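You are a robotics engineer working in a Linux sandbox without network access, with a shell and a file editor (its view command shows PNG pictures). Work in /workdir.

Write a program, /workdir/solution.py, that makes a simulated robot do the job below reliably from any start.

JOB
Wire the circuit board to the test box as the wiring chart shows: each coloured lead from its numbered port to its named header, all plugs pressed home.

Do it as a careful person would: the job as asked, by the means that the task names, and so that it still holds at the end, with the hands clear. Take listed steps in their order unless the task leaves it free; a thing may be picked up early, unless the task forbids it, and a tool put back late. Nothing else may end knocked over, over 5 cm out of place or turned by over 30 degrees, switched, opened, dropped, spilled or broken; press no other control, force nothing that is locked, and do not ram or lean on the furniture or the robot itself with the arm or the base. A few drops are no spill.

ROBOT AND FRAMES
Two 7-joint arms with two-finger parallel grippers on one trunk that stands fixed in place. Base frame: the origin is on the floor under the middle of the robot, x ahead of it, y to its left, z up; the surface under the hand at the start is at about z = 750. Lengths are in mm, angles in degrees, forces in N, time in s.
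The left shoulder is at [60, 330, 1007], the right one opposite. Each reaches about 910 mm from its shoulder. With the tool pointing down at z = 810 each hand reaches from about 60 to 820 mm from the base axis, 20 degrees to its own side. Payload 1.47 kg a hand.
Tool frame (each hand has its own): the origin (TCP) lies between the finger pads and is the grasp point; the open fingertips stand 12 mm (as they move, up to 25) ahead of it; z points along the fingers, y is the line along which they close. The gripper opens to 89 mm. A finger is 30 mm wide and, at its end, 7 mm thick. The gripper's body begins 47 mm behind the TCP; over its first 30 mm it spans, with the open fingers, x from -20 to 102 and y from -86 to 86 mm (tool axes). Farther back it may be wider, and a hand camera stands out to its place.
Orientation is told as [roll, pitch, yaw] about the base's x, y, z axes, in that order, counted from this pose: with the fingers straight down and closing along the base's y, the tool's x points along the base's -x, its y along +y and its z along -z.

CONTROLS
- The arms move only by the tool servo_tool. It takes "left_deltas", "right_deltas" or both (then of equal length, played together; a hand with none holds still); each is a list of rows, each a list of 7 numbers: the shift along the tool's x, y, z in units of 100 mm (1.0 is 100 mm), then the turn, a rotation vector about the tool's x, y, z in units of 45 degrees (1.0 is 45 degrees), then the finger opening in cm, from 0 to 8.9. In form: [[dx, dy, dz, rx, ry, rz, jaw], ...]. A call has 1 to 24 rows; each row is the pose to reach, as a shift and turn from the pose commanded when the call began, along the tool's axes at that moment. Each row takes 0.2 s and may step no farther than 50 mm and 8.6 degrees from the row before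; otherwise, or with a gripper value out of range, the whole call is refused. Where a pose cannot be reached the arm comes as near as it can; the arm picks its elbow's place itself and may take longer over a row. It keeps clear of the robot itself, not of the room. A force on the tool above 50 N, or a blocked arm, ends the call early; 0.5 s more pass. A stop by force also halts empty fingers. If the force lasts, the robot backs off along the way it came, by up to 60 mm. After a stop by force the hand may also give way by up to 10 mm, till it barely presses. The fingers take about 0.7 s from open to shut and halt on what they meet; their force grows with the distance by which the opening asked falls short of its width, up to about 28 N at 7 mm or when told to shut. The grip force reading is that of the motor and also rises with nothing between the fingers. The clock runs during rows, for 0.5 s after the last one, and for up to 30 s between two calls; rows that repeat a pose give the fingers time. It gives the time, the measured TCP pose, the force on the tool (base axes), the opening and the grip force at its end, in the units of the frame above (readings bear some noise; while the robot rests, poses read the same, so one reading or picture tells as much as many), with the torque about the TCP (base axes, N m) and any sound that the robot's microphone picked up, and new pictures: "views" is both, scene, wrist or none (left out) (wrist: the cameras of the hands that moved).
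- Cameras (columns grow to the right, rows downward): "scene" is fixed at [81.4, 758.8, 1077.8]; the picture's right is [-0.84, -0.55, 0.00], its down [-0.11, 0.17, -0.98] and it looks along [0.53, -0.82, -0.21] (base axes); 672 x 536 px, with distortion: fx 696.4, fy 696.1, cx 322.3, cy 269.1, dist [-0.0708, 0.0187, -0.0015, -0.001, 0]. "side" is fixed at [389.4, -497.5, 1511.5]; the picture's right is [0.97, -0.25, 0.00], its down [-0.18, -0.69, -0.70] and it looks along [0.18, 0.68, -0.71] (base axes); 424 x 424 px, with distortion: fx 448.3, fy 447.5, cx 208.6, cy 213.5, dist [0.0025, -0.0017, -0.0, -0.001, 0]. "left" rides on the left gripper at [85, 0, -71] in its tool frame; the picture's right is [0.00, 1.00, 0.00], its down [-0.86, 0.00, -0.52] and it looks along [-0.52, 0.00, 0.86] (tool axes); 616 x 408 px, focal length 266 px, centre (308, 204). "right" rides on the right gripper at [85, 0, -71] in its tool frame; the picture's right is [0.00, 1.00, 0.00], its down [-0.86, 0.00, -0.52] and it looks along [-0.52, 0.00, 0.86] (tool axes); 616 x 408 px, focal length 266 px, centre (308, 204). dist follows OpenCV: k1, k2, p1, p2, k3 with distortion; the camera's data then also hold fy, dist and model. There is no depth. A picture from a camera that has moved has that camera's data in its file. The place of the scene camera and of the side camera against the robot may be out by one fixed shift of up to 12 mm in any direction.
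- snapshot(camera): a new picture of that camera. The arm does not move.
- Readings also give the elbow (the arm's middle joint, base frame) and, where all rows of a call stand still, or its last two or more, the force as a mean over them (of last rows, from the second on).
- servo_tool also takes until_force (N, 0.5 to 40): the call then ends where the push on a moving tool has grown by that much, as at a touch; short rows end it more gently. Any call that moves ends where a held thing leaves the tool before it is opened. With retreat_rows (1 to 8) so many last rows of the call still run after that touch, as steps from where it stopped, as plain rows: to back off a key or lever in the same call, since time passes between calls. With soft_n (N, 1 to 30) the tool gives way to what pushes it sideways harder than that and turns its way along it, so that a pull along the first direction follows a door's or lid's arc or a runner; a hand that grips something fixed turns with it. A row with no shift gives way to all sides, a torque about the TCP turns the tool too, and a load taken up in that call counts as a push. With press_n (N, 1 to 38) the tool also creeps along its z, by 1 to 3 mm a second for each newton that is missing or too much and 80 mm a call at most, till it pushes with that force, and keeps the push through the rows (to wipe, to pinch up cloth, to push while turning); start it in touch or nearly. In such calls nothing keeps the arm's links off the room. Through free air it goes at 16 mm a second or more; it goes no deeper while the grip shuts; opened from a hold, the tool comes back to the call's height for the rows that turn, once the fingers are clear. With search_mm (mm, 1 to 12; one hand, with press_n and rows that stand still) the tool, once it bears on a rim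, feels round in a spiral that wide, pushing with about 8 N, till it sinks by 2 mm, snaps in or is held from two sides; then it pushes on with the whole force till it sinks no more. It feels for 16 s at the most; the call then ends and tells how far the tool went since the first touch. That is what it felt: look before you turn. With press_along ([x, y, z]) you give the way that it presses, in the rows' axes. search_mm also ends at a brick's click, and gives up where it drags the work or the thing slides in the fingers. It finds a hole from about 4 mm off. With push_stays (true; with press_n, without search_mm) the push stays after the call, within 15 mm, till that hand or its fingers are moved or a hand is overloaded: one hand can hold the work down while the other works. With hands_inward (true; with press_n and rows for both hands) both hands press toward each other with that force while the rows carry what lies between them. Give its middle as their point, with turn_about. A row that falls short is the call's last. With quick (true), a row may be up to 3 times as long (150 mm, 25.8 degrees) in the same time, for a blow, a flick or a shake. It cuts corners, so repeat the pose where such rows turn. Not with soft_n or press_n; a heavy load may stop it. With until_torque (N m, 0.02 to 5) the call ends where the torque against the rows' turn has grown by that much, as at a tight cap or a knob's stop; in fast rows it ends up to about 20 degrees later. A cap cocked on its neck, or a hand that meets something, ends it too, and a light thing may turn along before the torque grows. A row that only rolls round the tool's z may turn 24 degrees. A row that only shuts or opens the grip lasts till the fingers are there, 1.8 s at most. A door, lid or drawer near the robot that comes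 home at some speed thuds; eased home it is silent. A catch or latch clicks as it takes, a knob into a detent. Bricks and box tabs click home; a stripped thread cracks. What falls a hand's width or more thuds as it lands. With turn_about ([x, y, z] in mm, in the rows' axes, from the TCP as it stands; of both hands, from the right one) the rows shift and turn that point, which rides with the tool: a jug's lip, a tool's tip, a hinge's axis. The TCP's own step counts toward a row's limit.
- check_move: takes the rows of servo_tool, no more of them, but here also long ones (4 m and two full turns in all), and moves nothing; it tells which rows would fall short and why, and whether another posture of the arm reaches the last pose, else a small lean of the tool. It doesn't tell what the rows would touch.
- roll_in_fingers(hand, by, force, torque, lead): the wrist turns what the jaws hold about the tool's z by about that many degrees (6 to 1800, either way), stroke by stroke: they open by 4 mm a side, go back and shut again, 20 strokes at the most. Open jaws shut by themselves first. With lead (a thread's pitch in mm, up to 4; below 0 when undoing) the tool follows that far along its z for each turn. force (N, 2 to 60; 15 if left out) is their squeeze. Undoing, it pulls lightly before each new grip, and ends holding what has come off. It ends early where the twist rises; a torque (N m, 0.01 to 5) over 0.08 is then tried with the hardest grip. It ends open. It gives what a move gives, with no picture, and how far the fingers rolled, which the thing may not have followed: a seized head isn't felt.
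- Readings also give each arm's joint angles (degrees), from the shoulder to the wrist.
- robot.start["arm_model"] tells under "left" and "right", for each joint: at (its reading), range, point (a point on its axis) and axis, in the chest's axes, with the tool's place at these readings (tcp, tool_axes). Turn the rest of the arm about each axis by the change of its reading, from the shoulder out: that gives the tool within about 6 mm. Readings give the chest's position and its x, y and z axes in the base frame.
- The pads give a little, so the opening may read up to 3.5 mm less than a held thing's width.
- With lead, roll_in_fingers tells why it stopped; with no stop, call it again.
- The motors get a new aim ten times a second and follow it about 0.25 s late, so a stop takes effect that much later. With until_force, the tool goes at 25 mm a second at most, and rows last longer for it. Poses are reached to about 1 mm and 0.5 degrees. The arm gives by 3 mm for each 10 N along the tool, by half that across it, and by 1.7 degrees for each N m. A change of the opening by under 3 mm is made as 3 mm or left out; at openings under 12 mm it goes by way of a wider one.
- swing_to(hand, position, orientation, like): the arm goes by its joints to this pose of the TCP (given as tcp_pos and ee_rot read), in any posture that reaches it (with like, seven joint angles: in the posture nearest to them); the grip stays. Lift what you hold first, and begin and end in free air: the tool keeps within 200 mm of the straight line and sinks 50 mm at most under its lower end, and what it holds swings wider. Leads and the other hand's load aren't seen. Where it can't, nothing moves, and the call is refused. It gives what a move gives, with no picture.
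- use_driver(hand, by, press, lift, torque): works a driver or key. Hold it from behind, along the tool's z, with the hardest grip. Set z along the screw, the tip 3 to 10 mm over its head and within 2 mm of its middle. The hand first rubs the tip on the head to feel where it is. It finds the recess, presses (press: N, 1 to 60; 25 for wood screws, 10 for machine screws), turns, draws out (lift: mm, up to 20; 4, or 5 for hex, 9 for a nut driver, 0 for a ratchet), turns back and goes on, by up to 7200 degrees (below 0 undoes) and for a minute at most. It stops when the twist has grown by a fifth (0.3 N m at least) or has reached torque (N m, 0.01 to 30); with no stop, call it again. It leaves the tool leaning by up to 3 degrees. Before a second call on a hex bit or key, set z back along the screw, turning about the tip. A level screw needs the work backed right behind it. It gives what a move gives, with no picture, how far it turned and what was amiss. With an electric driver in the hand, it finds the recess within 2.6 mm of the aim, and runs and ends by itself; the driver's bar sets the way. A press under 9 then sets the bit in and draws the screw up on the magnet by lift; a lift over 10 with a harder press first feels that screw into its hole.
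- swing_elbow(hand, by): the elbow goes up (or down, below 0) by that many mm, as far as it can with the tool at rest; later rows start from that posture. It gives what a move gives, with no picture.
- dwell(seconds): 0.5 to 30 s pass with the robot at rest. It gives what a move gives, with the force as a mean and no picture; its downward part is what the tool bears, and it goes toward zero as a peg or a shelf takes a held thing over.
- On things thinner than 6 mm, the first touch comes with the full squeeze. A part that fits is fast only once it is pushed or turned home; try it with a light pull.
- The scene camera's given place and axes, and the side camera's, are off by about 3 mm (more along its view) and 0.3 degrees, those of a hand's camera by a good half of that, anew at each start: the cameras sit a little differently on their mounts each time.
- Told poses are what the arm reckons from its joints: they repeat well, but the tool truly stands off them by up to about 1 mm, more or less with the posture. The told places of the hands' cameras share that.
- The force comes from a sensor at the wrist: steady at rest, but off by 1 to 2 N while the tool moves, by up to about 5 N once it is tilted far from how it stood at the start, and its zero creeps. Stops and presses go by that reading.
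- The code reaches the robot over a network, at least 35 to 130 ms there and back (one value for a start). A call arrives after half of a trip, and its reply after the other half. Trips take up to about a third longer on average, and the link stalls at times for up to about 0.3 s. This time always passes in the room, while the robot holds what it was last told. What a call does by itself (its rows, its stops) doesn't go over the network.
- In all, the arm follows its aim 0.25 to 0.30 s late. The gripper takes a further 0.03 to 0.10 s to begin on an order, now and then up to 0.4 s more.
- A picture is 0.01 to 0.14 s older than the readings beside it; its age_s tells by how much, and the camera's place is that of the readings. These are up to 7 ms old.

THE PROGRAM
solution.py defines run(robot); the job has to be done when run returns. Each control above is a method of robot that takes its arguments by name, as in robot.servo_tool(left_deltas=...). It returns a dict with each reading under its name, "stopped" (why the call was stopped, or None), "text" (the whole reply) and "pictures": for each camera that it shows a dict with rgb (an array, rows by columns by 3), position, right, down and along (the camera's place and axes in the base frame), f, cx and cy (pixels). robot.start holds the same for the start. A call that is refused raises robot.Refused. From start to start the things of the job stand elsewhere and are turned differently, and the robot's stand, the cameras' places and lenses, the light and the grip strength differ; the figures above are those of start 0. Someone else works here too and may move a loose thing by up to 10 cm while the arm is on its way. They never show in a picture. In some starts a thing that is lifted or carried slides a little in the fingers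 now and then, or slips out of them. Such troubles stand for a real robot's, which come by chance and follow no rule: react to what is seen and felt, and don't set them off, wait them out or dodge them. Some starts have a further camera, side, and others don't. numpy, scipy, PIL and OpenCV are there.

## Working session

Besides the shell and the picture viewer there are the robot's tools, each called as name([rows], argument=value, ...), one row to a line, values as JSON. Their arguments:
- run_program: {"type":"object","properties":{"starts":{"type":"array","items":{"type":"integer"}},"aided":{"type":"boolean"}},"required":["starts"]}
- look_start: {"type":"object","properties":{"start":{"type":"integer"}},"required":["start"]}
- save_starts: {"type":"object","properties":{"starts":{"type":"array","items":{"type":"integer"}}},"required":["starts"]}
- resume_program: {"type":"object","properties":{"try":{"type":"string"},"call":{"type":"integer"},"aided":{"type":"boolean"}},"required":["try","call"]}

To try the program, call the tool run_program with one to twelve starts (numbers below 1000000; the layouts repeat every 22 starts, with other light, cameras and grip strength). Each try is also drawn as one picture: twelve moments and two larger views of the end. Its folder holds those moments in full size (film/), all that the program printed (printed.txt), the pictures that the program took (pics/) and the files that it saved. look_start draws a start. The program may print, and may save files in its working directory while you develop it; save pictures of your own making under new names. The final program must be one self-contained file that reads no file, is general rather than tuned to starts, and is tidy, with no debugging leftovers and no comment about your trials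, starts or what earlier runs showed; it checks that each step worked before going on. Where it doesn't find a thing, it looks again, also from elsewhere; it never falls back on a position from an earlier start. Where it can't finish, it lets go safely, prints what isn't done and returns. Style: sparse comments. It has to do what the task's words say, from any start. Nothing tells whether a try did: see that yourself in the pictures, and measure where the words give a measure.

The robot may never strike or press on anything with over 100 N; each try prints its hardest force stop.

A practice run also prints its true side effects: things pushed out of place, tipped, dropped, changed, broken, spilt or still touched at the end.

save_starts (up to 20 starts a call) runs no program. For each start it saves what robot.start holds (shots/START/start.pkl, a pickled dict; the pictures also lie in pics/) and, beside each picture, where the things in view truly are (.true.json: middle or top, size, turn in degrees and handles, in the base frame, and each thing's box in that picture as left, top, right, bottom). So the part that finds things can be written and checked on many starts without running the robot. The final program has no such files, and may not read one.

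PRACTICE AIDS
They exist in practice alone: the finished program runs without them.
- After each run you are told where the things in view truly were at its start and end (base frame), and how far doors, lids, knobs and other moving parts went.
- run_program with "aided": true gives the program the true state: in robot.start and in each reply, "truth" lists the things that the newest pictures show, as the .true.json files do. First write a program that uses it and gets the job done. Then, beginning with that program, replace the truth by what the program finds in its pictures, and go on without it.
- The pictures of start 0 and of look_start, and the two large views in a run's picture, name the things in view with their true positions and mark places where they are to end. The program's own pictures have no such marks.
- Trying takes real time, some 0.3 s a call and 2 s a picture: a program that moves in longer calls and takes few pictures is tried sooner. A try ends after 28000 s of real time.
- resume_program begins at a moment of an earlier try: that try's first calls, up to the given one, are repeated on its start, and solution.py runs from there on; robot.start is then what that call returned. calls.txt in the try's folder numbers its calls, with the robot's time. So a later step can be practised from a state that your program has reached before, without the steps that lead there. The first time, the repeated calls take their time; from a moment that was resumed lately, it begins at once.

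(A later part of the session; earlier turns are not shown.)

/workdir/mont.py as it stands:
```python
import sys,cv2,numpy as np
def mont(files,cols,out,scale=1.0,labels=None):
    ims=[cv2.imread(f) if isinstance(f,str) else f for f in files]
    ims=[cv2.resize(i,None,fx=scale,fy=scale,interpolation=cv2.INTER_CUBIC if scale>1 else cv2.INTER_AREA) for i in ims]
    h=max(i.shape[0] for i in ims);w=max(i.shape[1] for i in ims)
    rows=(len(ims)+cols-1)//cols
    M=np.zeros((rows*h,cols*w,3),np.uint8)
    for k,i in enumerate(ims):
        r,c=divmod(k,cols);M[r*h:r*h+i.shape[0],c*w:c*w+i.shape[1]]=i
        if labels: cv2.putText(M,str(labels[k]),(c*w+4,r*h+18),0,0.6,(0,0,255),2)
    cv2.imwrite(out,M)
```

run_program(starts=[68,69,70,71,72,73,74,75,76,77,78,79])

```text
start 68: the program ran to its end; ended at 3480 s after 1099 calls; force stops 0; side effects: none; picture: runs/019_start68/film.png
truly, at the start (base frame, mm): red lead middle [549.0, -50.0, 781.0]; red plug middle [583.0, -191.0, 765.0], turned -113.0 degrees; red plug middle [589.0, -37.0, 784.0], turned -174.0 degrees; blue lead middle [529.0, -37.0, 783.0]; blue plug middle [652.0, -119.0, 766.0], turned -141.0 degrees; blue plug middle [473.0, 17.0, 764.0], turned -148.0 degrees; white lead middle [643.0, 62.0, 774.0]; white plug middle [536.0, -33.0, 784.0], turned -169.0 degrees; white plug middle [750.0, 128.0, 756.0], turned 65.0 degrees; yellow lead middle [474.0, -122.0, 776.0]; yellow plug middle [513.0, -73.0, 785.0], turned 135.0 degrees; yellow plug middle [459.0, -25.0, 762.0], turned 43.0 degrees; green lead middle [615.0, -96.0, 777.0]; green plug middle [613.0, 42.0, 765.0], turned -68.0 degrees; green plug middle [616.0, -82.0, 784.0], turned 166.0 degrees; orange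 lead middle [608.0, -105.0, 796.0]
truly, at the end (base frame, mm): red lead middle [696.0, -107.0, 820.0]; red plug middle [727.0, -17.0, 817.0], turned -91.0 degrees; red plug middle [620.0, -125.0, 787.0], turned 89.0 degrees; blue lead middle [653.0, -3.0, 808.0]; blue plug middle [726.0, 24.0, 817.0], turned 90.0 degrees; blue plug middle [576.0, -1.0, 789.0], turned 180.0 degrees; white lead middle [621.0, -73.0, 815.0]; white plug middle [727.0, -101.0, 817.0], turned -90.0 degrees; white plug middle [507.0, -25.0, 787.0], turned 91.0 degrees; yellow lead middle [682.0, -67.0, 824.0]; yellow plug middle [619.0, -40.0, 787.0], turned 90.0 degrees; yellow plug middle [727.0, -144.0, 817.0], turned 91.0 degrees; green lead middle [593.0, -89.0, 818.0]; green plug middle [727.0, -59.0, 817.0], turned -90.0 degrees; green plug middle [507.0, -85.0, 787.0], turned 90.0 degrees; orange lead middle [604.0, -138.0, 824.0]
All six leads are wired and pressed home.

start 69: the program ran to its end; ended at 3019 s after 1011 calls; force stops 2, the hardest at 105 N; side effects: none; picture: runs/019_start69/film.png
truly, at the start (base frame, mm): red lead middle [571.0, 248.0, 765.0]; red plug middle [759.0, 266.0, 760.0], turned -22.0 degrees; red plug middle [454.0, 227.0, 761.0], turned -24.0 degrees; blue lead middle [597.0, 116.0, 782.0]; blue plug middle [654.0, 0.0, 765.0], turned -141.0 degrees; blue plug middle [528.0, 64.0, 784.0], turned -145.0 degrees; white lead middle [549.0, 157.0, 779.0]; white plug middle [495.0, 44.0, 784.0], turned -92.0 degrees; white plug middle [455.0, 181.0, 762.0], turned 149.0 degrees; yellow lead middle [608.0, 60.0, 776.0]; yellow plug middle [641.0, -38.0, 766.0], turned 9.0 degrees; yellow plug middle [584.0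, 200.0, 764.0], turned -116.0 degrees; green lead middle [474.0, 118.0, 793.0]; green plug middle [498.0, 141.0, 784.0], turned -47.0 degrees; green plug middle [578.0, 174.0, 765.0], turned -83.0 degrees; orange lead middle [553.0, 32.0, 790.0]
truly, at the end (base frame, mm): red lead middle [668.0, 54.0, 820.0]; red plug middle [620.0, 25.0, 787.0], turned 89.0 degrees; red plug middle [727.0, 133.0, 816.0], turned 90.0 degrees; blue lead middle [641.0, 150.0, 809.0]; blue plug middle [727.0, 175.0, 817.0], turned 90.0 degrees; blue plug middle [575.0, 147.0, 787.0], turned -180.0 degrees; white lead middle [602.0, 72.0, 821.0]; white plug middle [727.0, 49.0, 817.0], turned 90.0 degrees; white plug middle [507.0, 125.0, 787.0], turned 89.0 degrees; yellow lead middle [642.0, 27.0, 814.0]; yellow plug middle [727.0, 7.0, 817.0], turned 90.0 degrees; yellow plug middle [620.0, 110.0, 787.0], turned -90.0 degrees; green lead middle [635.0, 42.0, 821.0]; green plug middle [507.0, 64.0, 787.0], turned -89.0 degrees; green plug middle [727.0, 91.0, 817.0], turned -90.0 degrees; orange lead middle [617.0, 7.0, 815.0]
All six leads are wired and pressed home.

start 70: the program ran to its end; ended at 2692 s after 901 calls; force stops 0; side effects: none; picture: runs/019_start70/film.png
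truly, at the start (base frame, mm): red lead middle [614.0, 126.0, 774.0]; red plug middle [513.0, -6.0, 784.0], turned -28.0 degrees; red plug middle [729.0, 205.0, 761.0], turned 156.0 degrees; blue lead middle [598.0, -3.0, 777.0]; blue plug middle [532.0, 80.0, 765.0], turned 128.0 degrees; blue plug middle [543.0, -145.0, 765.0], turned 140.0 degrees; white lead middle [682.0, 123.0, 770.0]; white plug middle [659.0, 71.0, 765.0], turned -9.0 degrees; white plug middle [749.0, 121.0, 765.0], turned 31.0 degrees; yellow lead middle [449.0, -128.0, 765.0]; yellow plug middle [459.0, 11.0, 762.0], turned -28.0 degrees; yellow plug middle [486.0, -194.0, 768.0], turned 88.0 degrees; green lead middle [481.0, -184.0, 769.0]; green plug middle [439.0, -186.0, 756.0], turned -92.0 degrees; green plug middle [429.0, -125.0, 757.0], turned 87.0 degrees; orange lead middle [616.0, -6.0, 793.0]
truly, at the end (base frame, mm): red lead middle [581.0, 39.0, 798.0]; red plug middle [620.0, -75.0, 787.0], turned 91.0 degrees; red plug middle [519.0, 170.0, 766.0], turned 75.0 degrees; blue lead middle [659.0, 119.0, 794.0]; blue plug middle [727.0, 75.0, 816.0], turned 91.0 degrees; blue plug middle [575.0, 48.0, 787.0], turned 179.0 degrees; white lead middle [518.0, 78.0, 798.0]; white plug middle [532.0, -30.0, 803.0], turned -25.0 degrees; white plug middle [507.0, 25.0, 787.0], turned 90.0 degrees; yellow lead middle [688.0, -7.0, 813.0]; yellow plug middle [620.0, 10.0, 787.0], turned 90.0 degrees; yellow plug middle [727.0, -93.0, 816.0], turned -90.0 degrees; green lead middle [472.0, -147.0, 778.0]; green plug middle [471.0, -296.0, 756.0], turned 94.0 degrees; green plug middle [507.0, -35.0, 787.0], turned 89.0 degrees; orange lead middle [615.0, -168.0, 803.0]
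Not done: red plug in port 2, green plug in port 3, white plug in port 4

start 71: the program ran to its end; ended at 2105 s after 738 calls; force stops 0; side effects: none; picture: runs/019_start71/film.png
truly, at the start (base frame, mm): red lead middle [508.0, -87.0, 798.0]; red plug middle [508.0, -156.0, 784.0], turned -116.0 degrees; red plug middle [497.0, -116.0, 784.0], turned 33.0 degrees; blue lead middle [602.0, 197.0, 757.0]; blue plug middle [499.0, 203.0, 756.0], turned -33.0 degrees; blue plug middle [742.0, 142.0, 759.0], turned 160.0 degrees; white lead middle [657.0, 16.0, 772.0]; white plug middle [664.0, -42.0, 768.0], turned -11.0 degrees; white plug middle [658.0, -87.0, 766.0], turned 146.0 degrees; yellow lead middle [586.0, -185.0, 785.0]; yellow plug middle [747.0, -254.0, 764.0], turned -99.0 degrees; yellow plug middle [543.0, -40.0, 784.0], turned -144.0 degrees; green lead middle [621.0, -240.0, 774.0]; green plug middle [613.0, -203.0, 765.0], turned -76.0 degrees; green plug middle [602.0, -132.0, 784.0], turned -76.0 degrees; orange lead middle [567.0, -222.0, 779.0]
truly, at the end (base frame, mm): red lead middle [706.0, -107.0, 815.0]; red plug middle [727.0, -17.0, 816.0], turned -89.0 degrees; red plug middle [620.0, -125.0, 787.0], turned 90.0 degrees; blue lead middle [650.0, 52.0, 794.0]; blue plug middle [575.0, -2.0, 787.0], turned 179.0 degrees; blue plug middle [727.0, 25.0, 816.0], turned 90.0 degrees; white lead middle [640.0, -33.0, 807.0]; white plug middle [727.0, -101.0, 816.0], turned 90.0 degrees; white plug middle [507.0, -25.0, 787.0], turned 90.0 degrees; yellow lead middle [638.0, -52.0, 802.0]; yellow plug middle [727.0, -143.0, 817.0], turned 89.0 degrees; yellow plug middle [620.0, -40.0, 787.0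], turned -91.0 degrees; green lead middle [577.0, -92.0, 807.0]; green plug middle [726.0, -59.0, 817.0], turned 90.0 degrees; green plug middle [507.0, -85.0, 787.0], turned -90.0 degrees; orange lead middle [628.0, -173.0, 808.0]
All six leads are wired and pressed home.

start 72: the program ran to its end; ended at 2349 s after 845 calls; force stops 0; side effects: none; picture: runs/019_start72/film.png
truly, at the start (base frame, mm): red lead middle [529.0, 140.0, 788.0]; red plug middle [444.0, 188.0, 756.0], turned 35.0 degrees; red plug middle [558.0, 23.0, 784.0], turned 143.0 degrees; blue lead middle [591.0, 180.0, 775.0]; blue plug middle [572.0, 98.0, 784.0], turned 118.0 degrees; blue plug middle [549.0, 190.0, 766.0], turned -99.0 degrees; white lead middle [526.0, 251.0, 766.0]; white plug middle [489.0, 304.0, 756.0], turned -135.0 degrees; white plug middle [500.0, 183.0, 766.0], turned -14.0 degrees; yellow lead middle [599.0, -91.0, 771.0]; yellow plug middle [655.0, 3.0, 766.0], turned -102.0 degrees; yellow plug middle [645.0, -143.0, 757.0], turned 93.0 degrees; green lead middle [625.0, -146.0, 758.0]; green plug middle [427.0, -99.0, 757.0], turned 106.0 degrees; green plug middle [754.0, -163.0, 756.0], turned 24.0 degrees; orange lead middle [636.0, -80.0, 774.0]
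truly, at the end (base frame, mm): red lead middle [694.0, 64.0, 809.0]; red plug middle [727.0, 133.0, 817.0], turned -90.0 degrees; red plug middle [620.0, 25.0, 787.0], turned -89.0 degrees; blue lead middle [665.0, 221.0, 806.0]; blue plug middle [575.0, 148.0, 787.0], turned 180.0 degrees; blue plug middle [727.0, 175.0, 817.0], turned -90.0 degrees; white lead middle [608.0, 103.0, 794.0]; white plug middle [507.0, 124.0, 787.0], turned 90.0 degrees; white plug middle [727.0, 49.0, 816.0], turned -89.0 degrees; yellow lead middle [666.0, 70.0, 810.0]; yellow plug middle [620.0, 110.0, 787.0], turned -90.0 degrees; yellow plug middle [727.0, 7.0, 817.0], turned 91.0 degrees; green lead middle [606.0, 34.0, 809.0]; green plug middle [507.0, 65.0, 787.0], turned -90.0 degrees; green plug middle [727.0, 91.0, 817.0], turned -90.0 degrees; orange lead middle [642.0, -4.0, 818.0]
All six leads are wired and pressed home.

start 73: the program ran to its end; ended at 3507 s after 1000 calls; force stops 0; side effects: none; picture: runs/019_start73/film.png
truly, at the start (base frame, mm): red lead middle [433.0, 404.0, 795.0]; red plug middle [423.0, 389.0, 784.0], turned 12.0 degrees; red plug middle [526.0, 375.0, 784.0], turned 106.0 degrees; blue lead middle [359.0, 476.0, 773.0]; blue plug middle [313.0, 404.0, 761.0], turned 98.0 degrees; blue plug middle [423.0, 541.0, 764.0], turned 176.0 degrees; white lead middle [378.0, 468.0, 772.0]; white plug middle [232.0, 463.0, 756.0], turned -76.0 degrees; white plug middle [571.0, 420.0, 767.0], turned -44.0 degrees; yellow lead middle [449.0, 352.0, 782.0]; yellow plug middle [404.0, 333.0, 765.0], turned 103.0 degrees; yellow plug middle [483.0, 440.0, 784.0], turned 162.0 degrees; green lead middle [537.0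, 428.0, 791.0]; green plug middle [397.0, 504.0, 765.0], turned -31.0 degrees; green plug middle [676.0, 478.0, 766.0], turned -151.0 degrees; orange lead middle [357.0, 353.0, 776.0]
truly, at the end (base frame, mm): red lead middle [589.0, 499.0, 842.0]; red plug middle [526.0, 573.0, 817.0], turned 135.0 degrees; red plug middle [527.0, 421.0, 787.0], turned 136.0 degrees; blue lead middle [457.0, 516.0, 821.0]; blue plug middle [408.0, 476.0, 787.0], turned 45.0 degrees; blue plug middle [496.0, 602.0, 817.0], turned 135.0 degrees; white lead middle [476.0, 446.0, 801.0]; white plug middle [585.0, 513.0, 816.0], turned -45.0 degrees; white plug middle [376.0, 412.0, 787.0], turned -45.0 degrees; yellow lead middle [499.0, 507.0, 804.0]; yellow plug middle [615.0, 483.0, 817.0], turned 135.0 degrees; yellow plug middle [467.0, 481.0, 787.0], turned 135.0 degrees; green lead middle [498.0, 413.0, 831.0]; green plug middle [419.0, 369.0, 788.0], turned -46.0 degrees; green plug middle [556.0, 543.0, 817.0], turned 135.0 degrees; orange lead middle [532.0, 397.0, 829.0]
All six leads are wired and pressed home.

start 74: the program ran to its end; ended at 1816 s after 580 calls; force stops 0; side effects: none; picture: runs/019_start74/film.png
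truly, at the start (base frame, mm): red lead middle [488.0, 36.0, 764.0]; red plug middle [453.0, 141.0, 758.0], turned -85.0 degrees; red plug middle [438.0, -138.0, 758.0], turned 80.0 degrees; blue lead middle [546.0, 19.0, 791.0]; blue plug middle [614.0, 56.0, 784.0], turned 51.0 degrees; blue plug middle [507.0, -91.0, 784.0], turned 25.0 degrees; white lead middle [538.0, -26.0, 788.0]; white plug middle [500.0, -137.0, 765.0], turned -111.0 degrees; white plug middle [575.0, 86.0, 769.0], turned -37.0 degrees; yellow lead middle [586.0, -256.0, 765.0]; yellow plug middle [654.0, -138.0, 764.0], turned -73.0 degrees; yellow plug middle [478.0, -237.0, 756.0], turned -22.0 degrees; green lead middle [652.0, -173.0, 776.0]; green plug middle [745.0, -258.0, 756.0], turned -81.0 degrees; green plug middle [653.0, -68.0, 765.0], turned -154.0 degrees; orange lead middle [646.0, -85.0, 785.0]
truly, at the end (base frame, mm): red lead middle [670.0, -49.0, 798.0]; red plug middle [727.0, 33.0, 817.0], turned -90.0 degrees; red plug middle [620.0, -75.0, 787.0], turned -90.0 degrees; blue lead middle [645.0, 38.0, 802.0]; blue plug middle [575.0, 48.0, 787.0], turned -179.0 degrees; blue plug middle [727.0, 75.0, 817.0], turned -90.0 degrees; white lead middle [645.0, 2.0, 824.0]; white plug middle [507.0, 25.0, 787.0], turned 91.0 degrees; white plug middle [727.0, -51.0, 817.0], turned 90.0 degrees; yellow lead middle [677.0, 1.0, 812.0]; yellow plug middle [726.0, -93.0, 817.0], turned -90.0 degrees; yellow plug middle [620.0, 10.0, 787.0], turned -90.0 degrees; green lead middle [603.0, -70.0, 803.0]; green plug middle [507.0, -35.0, 787.0], turned 90.0 degrees; green plug middle [727.0, -9.0, 816.0], turned -90.0 degrees; orange lead middle [644.0, -103.0, 811.0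]
All six leads are wired and pressed home.

start 75: the program ran to its end; ended at 2106 s after 695 calls; force stops 0; side effects: none; picture: runs/019_start75/film.png
truly, at the start (base frame, mm): red lead middle [488.0, -54.0, 770.0]; red plug middle [509.0, -88.0, 764.0], turned 84.0 degrees; red plug middle [471.0, -70.0, 764.0], turned 10.0 degrees; blue lead middle [626.0, 120.0, 789.0]; blue plug middle [636.0, 31.0, 784.0], turned 133.0 degrees; blue plug middle [626.0, 140.0, 768.0], turned 44.0 degrees; white lead middle [600.0, 160.0, 780.0]; white plug middle [744.0, 224.0, 757.0], turned -53.0 degrees; white plug middle [498.0, 72.0, 784.0], turned 90.0 degrees; yellow lead middle [565.0, -16.0, 776.0]; yellow plug middle [608.0, -106.0, 766.0], turned -19.0 degrees; yellow plug middle [510.0, 135.0, 764.0], turned 116.0 degrees; green lead middle [612.0, -200.0, 760.0]; green plug middle [442.0, -170.0, 756.0], turned 48.0 degrees; green plug middle [748.0, -149.0, 765.0], turned -150.0 degrees; orange lead middle [748.0, -19.0, 783.0]
truly, at the end (base frame, mm): red lead middle [686.0, 6.0, 814.0]; red plug middle [727.0, 83.0, 817.0], turned 90.0 degrees; red plug middle [620.0, -25.0, 787.0], turned -89.0 degrees; blue lead middle [686.0, 106.0, 815.0]; blue plug middle [575.0, 98.0, 787.0], turned 0.0 degrees; blue plug middle [727.0, 125.0, 817.0], turned -90.0 degrees; white lead middle [642.0, 60.0, 818.0]; white plug middle [727.0, -1.0, 816.0], turned -90.0 degrees; white plug middle [507.0, 75.0, 787.0], turned 89.0 degrees; yellow lead middle [664.0, 42.0, 801.0]; yellow plug middle [727.0, -43.0, 817.0], turned 90.0 degrees; yellow plug middle [620.0, 60.0, 787.0], turned 90.0 degrees; green lead middle [622.0,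 -8.0, 814.0]; green plug middle [507.0, 15.0, 787.0], turned 90.0 degrees; green plug middle [727.0, 41.0, 816.0], turned -90.0 degrees; orange lead middle [650.0, -67.0, 828.0]
All six leads are wired and pressed home.

start 76: the program ran to its end; ended at 2547 s after 830 calls; force stops 1, the hardest at 50 N; side effects: none; picture: runs/019_start76/film.png
truly, at the start (base frame, mm): red lead middle [608.0, 156.0, 776.0]; red plug middle [654.0, 140.0, 765.0], turned 14.0 degrees; red plug middle [657.0, 82.0, 765.0], turned -37.0 degrees; blue lead middle [663.0, 129.0, 795.0]; blue plug middle [554.0, 19.0, 777.0], turned -99.0 degrees; blue plug middle [769.0, 153.0, 764.0], turned 173.0 degrees; white lead middle [543.0, 170.0, 786.0]; white plug middle [442.0, 115.0, 758.0], turned 126.0 degrees; white plug middle [552.0, 75.0, 784.0], turned -144.0 degrees; yellow lead middle [555.0, 22.0, 799.0]; yellow plug middle [601.0, 22.0, 784.0], turned 48.0 degrees; yellow plug middle [604.0, 98.0, 784.0], turned 155.0 degrees; green lead middle [564.0, 51.0, 790.0]; green plug middle [454.0, -45.0, 761.0], turned 28.0 degrees; green plug middle [565.0, 185.0, 780.0], turned -28.0 degrees; orange lead middle [669.0, 34.0, 786.0]
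truly, at the end (base frame, mm): red lead middle [671.0, 81.0, 815.0]; red plug middle [727.0, 183.0, 817.0], turned -90.0 degrees; red plug middle [620.0, 75.0, 787.0], turned -89.0 degrees; blue lead middle [671.0, 207.0, 818.0]; blue plug middle [575.0, 198.0, 787.0], turned -180.0 degrees; blue plug middle [727.0, 225.0, 817.0], turned -88.0 degrees; white lead middle [648.0, 184.0, 826.0]; white plug middle [727.0, 99.0, 817.0], turned 90.0 degrees; white plug middle [507.0, 175.0, 787.0], turned -92.0 degrees; yellow lead middle [618.0, 121.0, 828.0]; yellow plug middle [620.0, 160.0, 787.0], turned 90.0 degrees; yellow plug middle [727.0, 57.0, 817.0], turned -90.0 degrees; green lead middle [608.0, 113.0, 811.0]; green plug middle [508.0, 115.0, 788.0], turned -90.0 degrees; green plug middle [727.0, 141.0, 816.0], turned -91.0 degrees; orange lead middle [646.0, 39.0, 796.0]
All six leads are wired and pressed home.

start 77: the program ran to its end; ended at 1974 s after 634 calls; force stops 0; side effects: none; picture: runs/019_start77/film.png
truly, at the start (base frame, mm): red lead middle [504.0, 144.0, 775.0]; red plug middle [536.0, 234.0, 764.0], turned -114.0 degrees; red plug middle [453.0, 39.0, 760.0], turned 40.0 degrees; blue lead middle [517.0, 281.0, 766.0]; blue plug middle [444.0, 231.0, 756.0], turned 31.0 degrees; blue plug middle [571.0, 250.0, 765.0], turned -96.0 degrees; white lead middle [566.0, 216.0, 769.0]; white plug middle [660.0, 253.0, 771.0], turned -64.0 degrees; white plug middle [463.0, 128.0, 764.0], turned -103.0 degrees; yellow lead middle [626.0, -46.0, 778.0]; yellow plug middle [624.0, 4.0, 765.0], turned -48.0 degrees; yellow plug middle [632.0, 38.0, 784.0], turned 8.0 degrees; green lead middle [657.0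, 80.0, 797.0]; green plug middle [635.0, 127.0, 784.0], turned 84.0 degrees; green plug middle [540.0, 7.0, 765.0], turned 113.0 degrees; orange lead middle [615.0, -59.0, 764.0]
truly, at the end (base frame, mm): red lead middle [654.0, 161.0, 826.0]; red plug middle [727.0, 183.0, 816.0], turned 90.0 degrees; red plug middle [620.0, 75.0, 787.0], turned -90.0 degrees; blue lead middle [647.0, 199.0, 804.0]; blue plug middle [575.0, 198.0, 787.0], turned 2.0 degrees; blue plug middle [727.0, 225.0, 816.0], turned 89.0 degrees; white lead middle [632.0, 172.0, 811.0]; white plug middle [727.0, 99.0, 817.0], turned -90.0 degrees; white plug middle [507.0, 175.0, 787.0], turned -90.0 degrees; yellow lead middle [651.0, 129.0, 808.0]; yellow plug middle [727.0, 57.0, 816.0], turned 90.0 degrees; yellow plug middle [620.0, 160.0, 787.0], turned -89.0 degrees; green lead middle [609.0, 73.0, 822.0]; green plug middle [507.0, 115.0, 787.0], turned 90.0 degrees; green plug middle [727.0, 141.0, 817.0], turned -91.0 degrees; orange lead middle [624.0, 40.0, 811.0]
All six leads are wired and pressed home.

start 78: the program ran to its end; ended at 1982 s after 739 calls; force stops 0; side effects: none; picture: runs/019_start78/film.png
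truly, at the start (base frame, mm): red lead middle [538.0, 94.0, 777.0]; red plug middle [655.0, 1.0, 765.0], turned -26.0 degrees; red plug middle [442.0, 204.0, 756.0], turned 30.0 degrees; blue lead middle [637.0, 127.0, 784.0]; blue plug middle [452.0, 147.0, 757.0], turned 38.0 degrees; white lead middle [573.0, 193.0, 763.0]; white plug middle [520.0, 126.0, 764.0], turned -88.0 degrees; white plug middle [647.0, 157.0, 764.0], turned -80.0 degrees; yellow lead middle [549.0, -112.0, 776.0]; yellow plug middle [463.0, -26.0, 764.0], turned 60.0 degrees; yellow plug middle [630.0, -62.0, 784.0], turned 140.0 degrees; green lead middle [527.0, -160.0, 763.0]; green plug middle [606.0, -119.0, 764.0], turned -173.0 degrees; green plug middle [461.0, -91.0, 763.0], turned -69.0 degrees; orange lead middle [652.0, -36.0, 769.0]; orange plug middle [735.0, -196.0, 758.0], turned -169.0 degrees
truly, at the end (base frame, mm): red lead middle [664.0, 32.0, 802.0]; red plug middle [726.0, 83.0, 817.0], turned -90.0 degrees; red plug middle [619.0, -25.0, 787.0], turned -90.0 degrees; blue lead middle [631.0, 118.0, 822.0]; blue plug middle [575.0, 98.0, 788.0], turned 180.0 degrees; blue plug middle [727.0, 125.0, 816.0], turned -90.0 degrees; white lead middle [641.0, 75.0, 812.0]; white plug middle [507.0, 75.0, 787.0], turned -89.0 degrees; white plug middle [727.0, -1.0, 816.0], turned -90.0 degrees; yellow lead middle [710.0, 30.0, 836.0]; yellow plug middle [727.0, -43.0, 816.0], turned -90.0 degrees; yellow plug middle [620.0, 60.0, 787.0], turned 90.0 degrees; green lead middle [605.0, -7.0, 815.0]; green plug middle [727.0, 41.0, 817.0], turned 90.0 degrees; green plug middle [507.0, 15.0, 787.0], turned 90.0 degrees; orange lead middle [614.0, -75.0, 803.0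]
All six leads are wired and pressed home.

start 79: the program ran to its end; ended at 2557 s after 832 calls; force stops 0; side effects: none; picture: runs/019_start79/film.png
truly, at the start (base frame, mm): red lead middle [424.0, -68.0, 732.0]; red plug middle [447.0, -36.0, 757.0], turned 60.0 degrees; red plug middle [464.0, -1.0, 773.0], turned -37.0 degrees; blue lead middle [566.0, 243.0, 760.0]; blue plug middle [442.0, 200.0, 756.0], turned 162.0 degrees; blue plug middle [572.0, 134.0, 766.0], turned -144.0 degrees; white lead middle [575.0, 17.0, 772.0]; white plug middle [664.0, 120.0, 765.0], turned -4.0 degrees; white plug middle [601.0, -97.0, 764.0], turned 16.0 degrees; yellow lead middle [478.0, -13.0, 799.0]; yellow plug middle [531.0, 93.0, 784.0], turned -79.0 degrees; yellow plug middle [530.0, -29.0, 784.0], turned -146.0 degrees; green lead middle [602.0, -83.0, 775.0]; green plug middle [543.0, -88.0, 764.0], turned -102.0 degrees; green plug middle [619.0, 37.0, 784.0], turned -36.0 degrees; orange lead middle [669.0, -30.0, 778.0]
truly, at the end (base frame, mm): red lead middle [670.0, 24.0, 808.0]; red plug middle [727.0, 83.0, 817.0], turned 90.0 degrees; red plug middle [620.0, -25.0, 788.0], turned -90.0 degrees; blue lead middle [623.0, 74.0, 816.0]; blue plug middle [575.0, 98.0, 787.0], turned -3.0 degrees; blue plug middle [726.0, 125.0, 817.0], turned 89.0 degrees; white lead middle [595.0, 64.0, 814.0]; white plug middle [507.0, 75.0, 787.0], turned -90.0 degrees; white plug middle [727.0, -1.0, 816.0], turned 90.0 degrees; yellow lead middle [655.0, 0.0, 812.0]; yellow plug middle [620.0, 60.0, 787.0], turned 89.0 degrees; yellow plug middle [727.0, -43.0, 817.0], turned -90.0 degrees; green lead middle [619.0, -28.0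, 806.0]; green plug middle [727.0, 41.0, 816.0], turned -90.0 degrees; green plug middle [507.0, 16.0, 788.0], turned -90.0 degrees; orange lead middle [643.0, -65.0, 808.0]
All six leads are wired and pressed home.
```

```bash
cd /workdir; export OMP_NUM_THREADS=1 OPENBLAS_NUM_THREADS=1; python sm.py 19 | cut -c1-260; grep -l Traceback runs/019*/log.txt; grep -n -i "50 N\|above\|UNLOCK\|SHAKE" runs/019*/log.txt | cut -c1-250 | head -30; cat lib.py | head -80
```

```text
== 019_start68
 |0 6:r2d^ |1 35:g5d^ |2 61:w7p^ |3 99:Tb8 |3 112:b6p^ |4 154:To9 |4 169:y8p^!ns |4 224:y4d^ |5 250:To10 |5 265:To10 |5B 280:To10 |5B 295:To13 |5B 310:To13 |5 325:o7pp^ |6G 415:Ty7!carry(pop) |6B 432:Ty9 |5 447:Ty9 |5 460:Ty10 |5 476:y2d |6 519:Tr9 |6 535:o8p 
== 019_start69
 |0 6:o2d^ |1B 33:g4d^ |2 58:r8p^!ns |2 83:r8p!mp |2 93:r6p^!slip |2B 136:y6p^ |3 264:r7p^ |4 299:w8p^ |5 335:Ty9 |5 350:b6d!mp |5 360:b7d^ |6 395:To10 |6W 411:To9 |6W 426:r4p |7W 459:y5p |8W 493:o5p |9W 555:g6p(pop) |9W 590:Tb8 |9W 605:b7p^ |10W 640:b9d!mv |1
== 019_start70
 |0W 9:r2d^ |1 37:o2d^ |2W 64:g6p^ |3 100:Tb8!carry |3W 119:y6p^ |4 160:b7p^ |5W 196:w8d!mp |5 206:w12d^!ns |5B 289:w6p!carry |5B 303:w6p!carry |5B 323:w9p!carry |5B 336:w9p!carry |5B 352:Tw9!carry |5B 366:w9p!carry |5B 387:Tw11!carry |5B 401:Tw12!carry |5B 42
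== 019_start71
 |0 6:g1d^ |1 36:r1d^ |2 68:y2d^ |3 97:o5p^ |4 135:b7pp^ |5 186:y8d |6 259:Tw12 |6 272:w7p^ |7 321:r7d |8 349:Tg11(pop) |7 365:g7pp^ |8 413:Tg10 |8 428:Tg10 |8 443:b6d |9 467:w7p!meet |9 489:Tw8 |9 502:w7p |10 587:Tg10 |10 600:g10d |11 673:To12 |11 687:o4d |12
== 019_start72
 |0 5:r1d^ |1 40:b2d^ |2 67:g5p^ |3W 105:o7pp^ |4 151:w7d!mp |4 163:Ty8 |4 178:Tw8 |4 193:w7p^ |5 243:Ty8 |5 256:y7pp^ |6 305:r7p |7 336:y7p!ns |7 363:To10 |7 377:o6p |8 410:Tw9 |8 423:g9d |9 564:w10d!slip |9 579:w9p |10 680:y7p!ns |10 704:y6d |11 759:b6pp |12
== 019_start73
 |0G 7:y3d^ |1G 49:Tr8 |1G 64:r6d |2G 88:To8 |2G 103:o7pp |3G 160:Tb10 |3 175:Tw10 |3 191:Tb8 |3 206:Tb9 |3 223:b1d^ |4 250:Tw9 |4 267:w7pp^ |5 315:Tg11 |5 331:Tg10 |5 346:g6p^!notake |5 389:g8p^ |6 428:To10 |6 446:y5pp |7 515:r6pp!slip |7 550:o5d |8 574:Tb11 
== 019_start74
 |0W 7:b1d^ |1 36:o5p^ |2 74:w6d!und |2 83:y6pp^ |3 132:Tw9 |3 145:w7p^ |4 182:Tg8 |4 197:r8p^ |5 235:Tg9 |5 250:Tg10 |5 265:g6d^ |6 293:y6d |7 324:g10d |8 347:r8p |9 386:o7d |10 408:b7d!mp |10 423:b7p!notake |10 436:b7d |11 463:Tw16!mc |11 473:w13pp |12 none 
== 019_start75
 |0 7:w1d^(pop) |1 61:o2d^ |2 88:g3p^ |3 126:b8p!slip |3 141:b4p |4 176:Ty8 |4 189:Tr8 |4 205:r5p^ |5 242:Ty9 |5 258:y4p^ |6 296:Ty9(pop)!carry |5 310:y1d^ |6 345:y7d!mp |6 355:Ty8 |6 372:y6p |7 408:w5p |8 442:r7p |9 492:b8pp |10 535:g9p |11 571:To10 |11 584:o
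== 019_start76
 |0 6:w3d^ |1 37:y6d^ |2 73:b6d^ |3 126:g4d |4 156:Tr8 |4 169:r4p^ |5 207:o6d^ |6 234:y6p!ns |6 262:y8d!slip |6 284:Tg10 SHAKE SHAKE SHAKE |6 342:o6p!carry |6 354:g5p SHAKE SHAKE SHAKE |7 431:Ty9 |7 444:y6p!ns |7 514:y7d |8 567:b6pp |9 611:o7p!ns |9 666:r4p |1
== 019_start77
 SHAKE SHAKE SHAKE |0 50:y2d^ |1 78:o4p^ SHAKE SHAKE SHAKE |2 159:w5p^ |3B 195:r4p^ |4 233:Tb7 |4 246:b4p^ |5 284:r3d |6 308:Tg10 |6 324:g8p^ |7 362:b9pp |8 404:w5d |9 428:o4p |10 462:y6p |11 497:Tg8 |11 513:g4d |12 535:FFAN |12 557:FCPU |12 579:Fport2 |12 604
== 019_start78
 |0 6:y2d^ |1 34:r4p^ |2 212:g4p^ |3W 281:o7p^ |4 316:Tb8 |4W 331:b8p^ |5 366:Tw10!mc |5W 378:Tw12!mc |5 388:o6d |6 413:Tw12 |6 426:w1d^ |7 453:r6pp |8 500:Ty9 |8 513:y5p |9 547:b7pp |10 588:w5p |11 622:Tg14!mc |11 632:Tg9 |11 648:g8pp |12 689:FFAN |12 708:FPO
== 019_start79
 |0 6:g2d^ |1 47:y1d^ |2 73:b4p^ |3 113:r5d^ |4 157:To10 |4 174:o5d^ |5 201:Tw10 |5W 216:w6p^(pop) |5 270:Tw8 |5Y 283:w8d^!ns |5 306:w8p^ |6 345:r8d |7 371:y6d!carry(pop) |6 391:w5d!mp |6 403:Tw8 |6 416:w6p^ |7 454:b8pp |8 494:Ty11 |8 510:To10 |8 523:y4p |9 55
runs/019_start76/log.txt:325:[298 t=1029 r=2715 c=114] SHAKE left
runs/019_start76/log.txt:334:[312 t=1073 r=2754 c=116] SHAKE left
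runs/019_start76/log.txt:343:[326 t=1121 r=2795 c=118] SHAKE left
runs/019_start76/log.txt:413:[387 t=1308 r=3064 c=140] SHAKE left
runs/019_start76/log.txt:422:[401 t=1351 r=3097 c=142] SHAKE left
runs/019_start76/log.txt:431:[415 t=1398 r=3134 c=144] SHAKE left
runs/019_start77/log.txt:8:[6 t=21 r=39 c=5] SHAKE left
runs/019_start77/log.txt:16:[19 t=64 r=98 c=6] SHAKE left
runs/019_start77/log.txt:25:[33 t=107 r=153 c=8] SHAKE left
runs/019_start77/log.txt:98:[115 t=404 r=861 c=35] SHAKE left
runs/019_start77/log.txt:107:[129 t=448 r=917 c=37] SHAKE left
runs/019_start77/log.txt:116:[143 t=494 r=981 c=38] SHAKE left
import glob,pickle,json,os,sys,time
for _f in sorted(glob.glob('/workdir/src/*.py')): exec(compile(open(_f).read(),_f,'exec'))
from mont import mont
np.set_printoptions(precision=2,suppress=True,linewidth=200)
_idx={}
def pic_index(run):
    if run not in _idx:
        L=[]
        for f in glob.glob(f'{run}/pics/*_left.json')+glob.glob(f'{run}/pics/*_right.json'):
            L.append((int(os.path.basename(f).split('_')[0]),np.array(json.load(open(f))['position'],float),f[:-5]+'.png'))
        _idx[run]=sorted(L,key=lambda x:x[0])
    return _idx[run]
def pic_file(run,tag,pos):
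    n=int(tag.split('_')[0]);c=[x for x in pic_index(run) if norm(x[1]-pos)<0.051]
    if len(c)>1:
        same=[k for k,_,_,r in calls(run) for p in r['pictures'].values() if norm(np.array(p['position'])-pos)<0.051]
        if n in same and len(same)==len(c): return c[same.index(n)][2]
    return c[-1][2]
def stream(f):
    out=[]
    with open(f,'rb') as o:
        while True:
            try: out.append(pickle.load(o))
            except EOFError: return out
_calls={}
def calls(run):
    if run not in _calls: _calls[run]=stream(run+'/calls.pkl')
    return _calls[run]
def mkview(run,d):
    v=View.__new__(View);v.__dict__.update(d);v.labels=None;v.evidence={};v.path=pic_file(run,d['file'],d['told_pos']);v.rgb=cv2.imread(v.path)[:,:,::-1].copy();return v
def kept(run,tag=None): return [k for k in stream(run+'/keep.pkl') if tag is None or k[0]==tag]
def survey_run(i): return sorted(glob.glob(f'/workdir/runs/00[789]_start{i}'))[0]
def first_survey(i):
    run=survey_run(i);d=kept(run,'survey')[0][2];c=Calibration();c.state=d['state']
    return [mkview(run,v) for v in d['views']],c
def truth(i,c):
    T={}
    for s in (i,i+22):
      for f in glob.glob(f'/workdir/shots/{s}/pics/*.true.json'):
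        j=json.load(open(f)); j=j if isinstance(j,list) else j.get('things',j)
        for t in j:
            if 'plug' in t['name']: T[t['name'],tuple(t['centre'])]=t
    return [(COLOURS.index(t['name'].split()[0]),c.to_fixture(np.array(t['centre'],float))[0],t) for t in T.values()]
def crop(v,p,half=32,s=4,gamma=1.0):
    u=v.project(np.array(p,float));k=s*v.depth_of(np.array(p,float))/v.f;n=int(2*half*s)
    M=np.array([[k,0,n/2-k*u[0]],[0,k,n/2-k*u[1]]])
    im=cv2.warpAffine(v.rgb[...,::-1].copy(),M,(n,n),flags=cv2.INTER_CUBIC)
    if gamma!=1: im=(255*(im/255)**gamma).astype(np.uint8)
    return im,lambda X:(v.project(X)*k+M[:,2])
def draw_plug(im,f,P,col=(255,0,255),eye=None):
    for b in plug_boxes(P.colour):
        C=corners(b)@P.axes.T+P.pos;u=(f(C)*4).round().astype(int)
        for i in range(8):
            for k in(1,2,4):
                if i&k: continue
                if eye is not None:
                    e=(eye-P.pos)@P.axes;vis=[(e[a]>b[1,a]) if CORNERS[i][a] else (e[a]<b[0,a]) for a in range(3) if 4>>a!=k]
                    if not any(vis): continue
                cv2.line(im,tuple(u[i]),tuple(u[i|k]),col,1,cv2.LINE_AA,2)
    return im
def show_plug(V,P,half=26,s=3.5,n=8,ev=False,gamma=1.0):
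    out=[]
    for v in V[:n]:
        im,f=crop(v,P.pos,half,s,gamma)
        if ev:
            w=View.__new__(View);w.__dict__.update(v.__dict__);w.rgb=np.repeat((evidence(v,P.colour)*127+128).astype(np.uint8)[...,None],3,2);im=crop(w,P.pos,half,s)[0]
        out.append(draw_plug(im,f,P,eye=v.pos))
    return out+[out[0]*0]*(n-len(out))
def log(*a):
    if VERB[0]: print(*a)
def keep(*a): pass
VERB=[0]
PAL=np.array([[255,80,0],[0,0,255],[0,200,0],[255,255,255],[0,255,255],[0,140,255],[40,40,40],[130,60,130],[0,0,0]],np.uint8)
def top_map(plugs,cords,s=1.3):
    f=lambda X:np.stack([(340-X[...,1])*s,(260-X[...,0])*s],-1)
    im=np.full((int(440*s),int(680*s),3),70,np.uint8)
    for b in PART_BOXES: cv2.rectangle(im,tuple(f(b[0]).astype(int)),tuple(f(b[1]).astype(int)),(130,130,130),1)
    P=np.concatenate([np.c_[c,np.full(len(c),k)] for k,c in enumerate(cords)])
    for p in P[np.argsort(P[:,2])]: cv2.circle(im,tuple(f(p[:3]).round().astype(int)),1+int(p[2]/45),PAL[int(p[3])].tolist(),-1)
    for p in plugs: draw_plug(im,f,p,PAL[p.colour].tolist())
```

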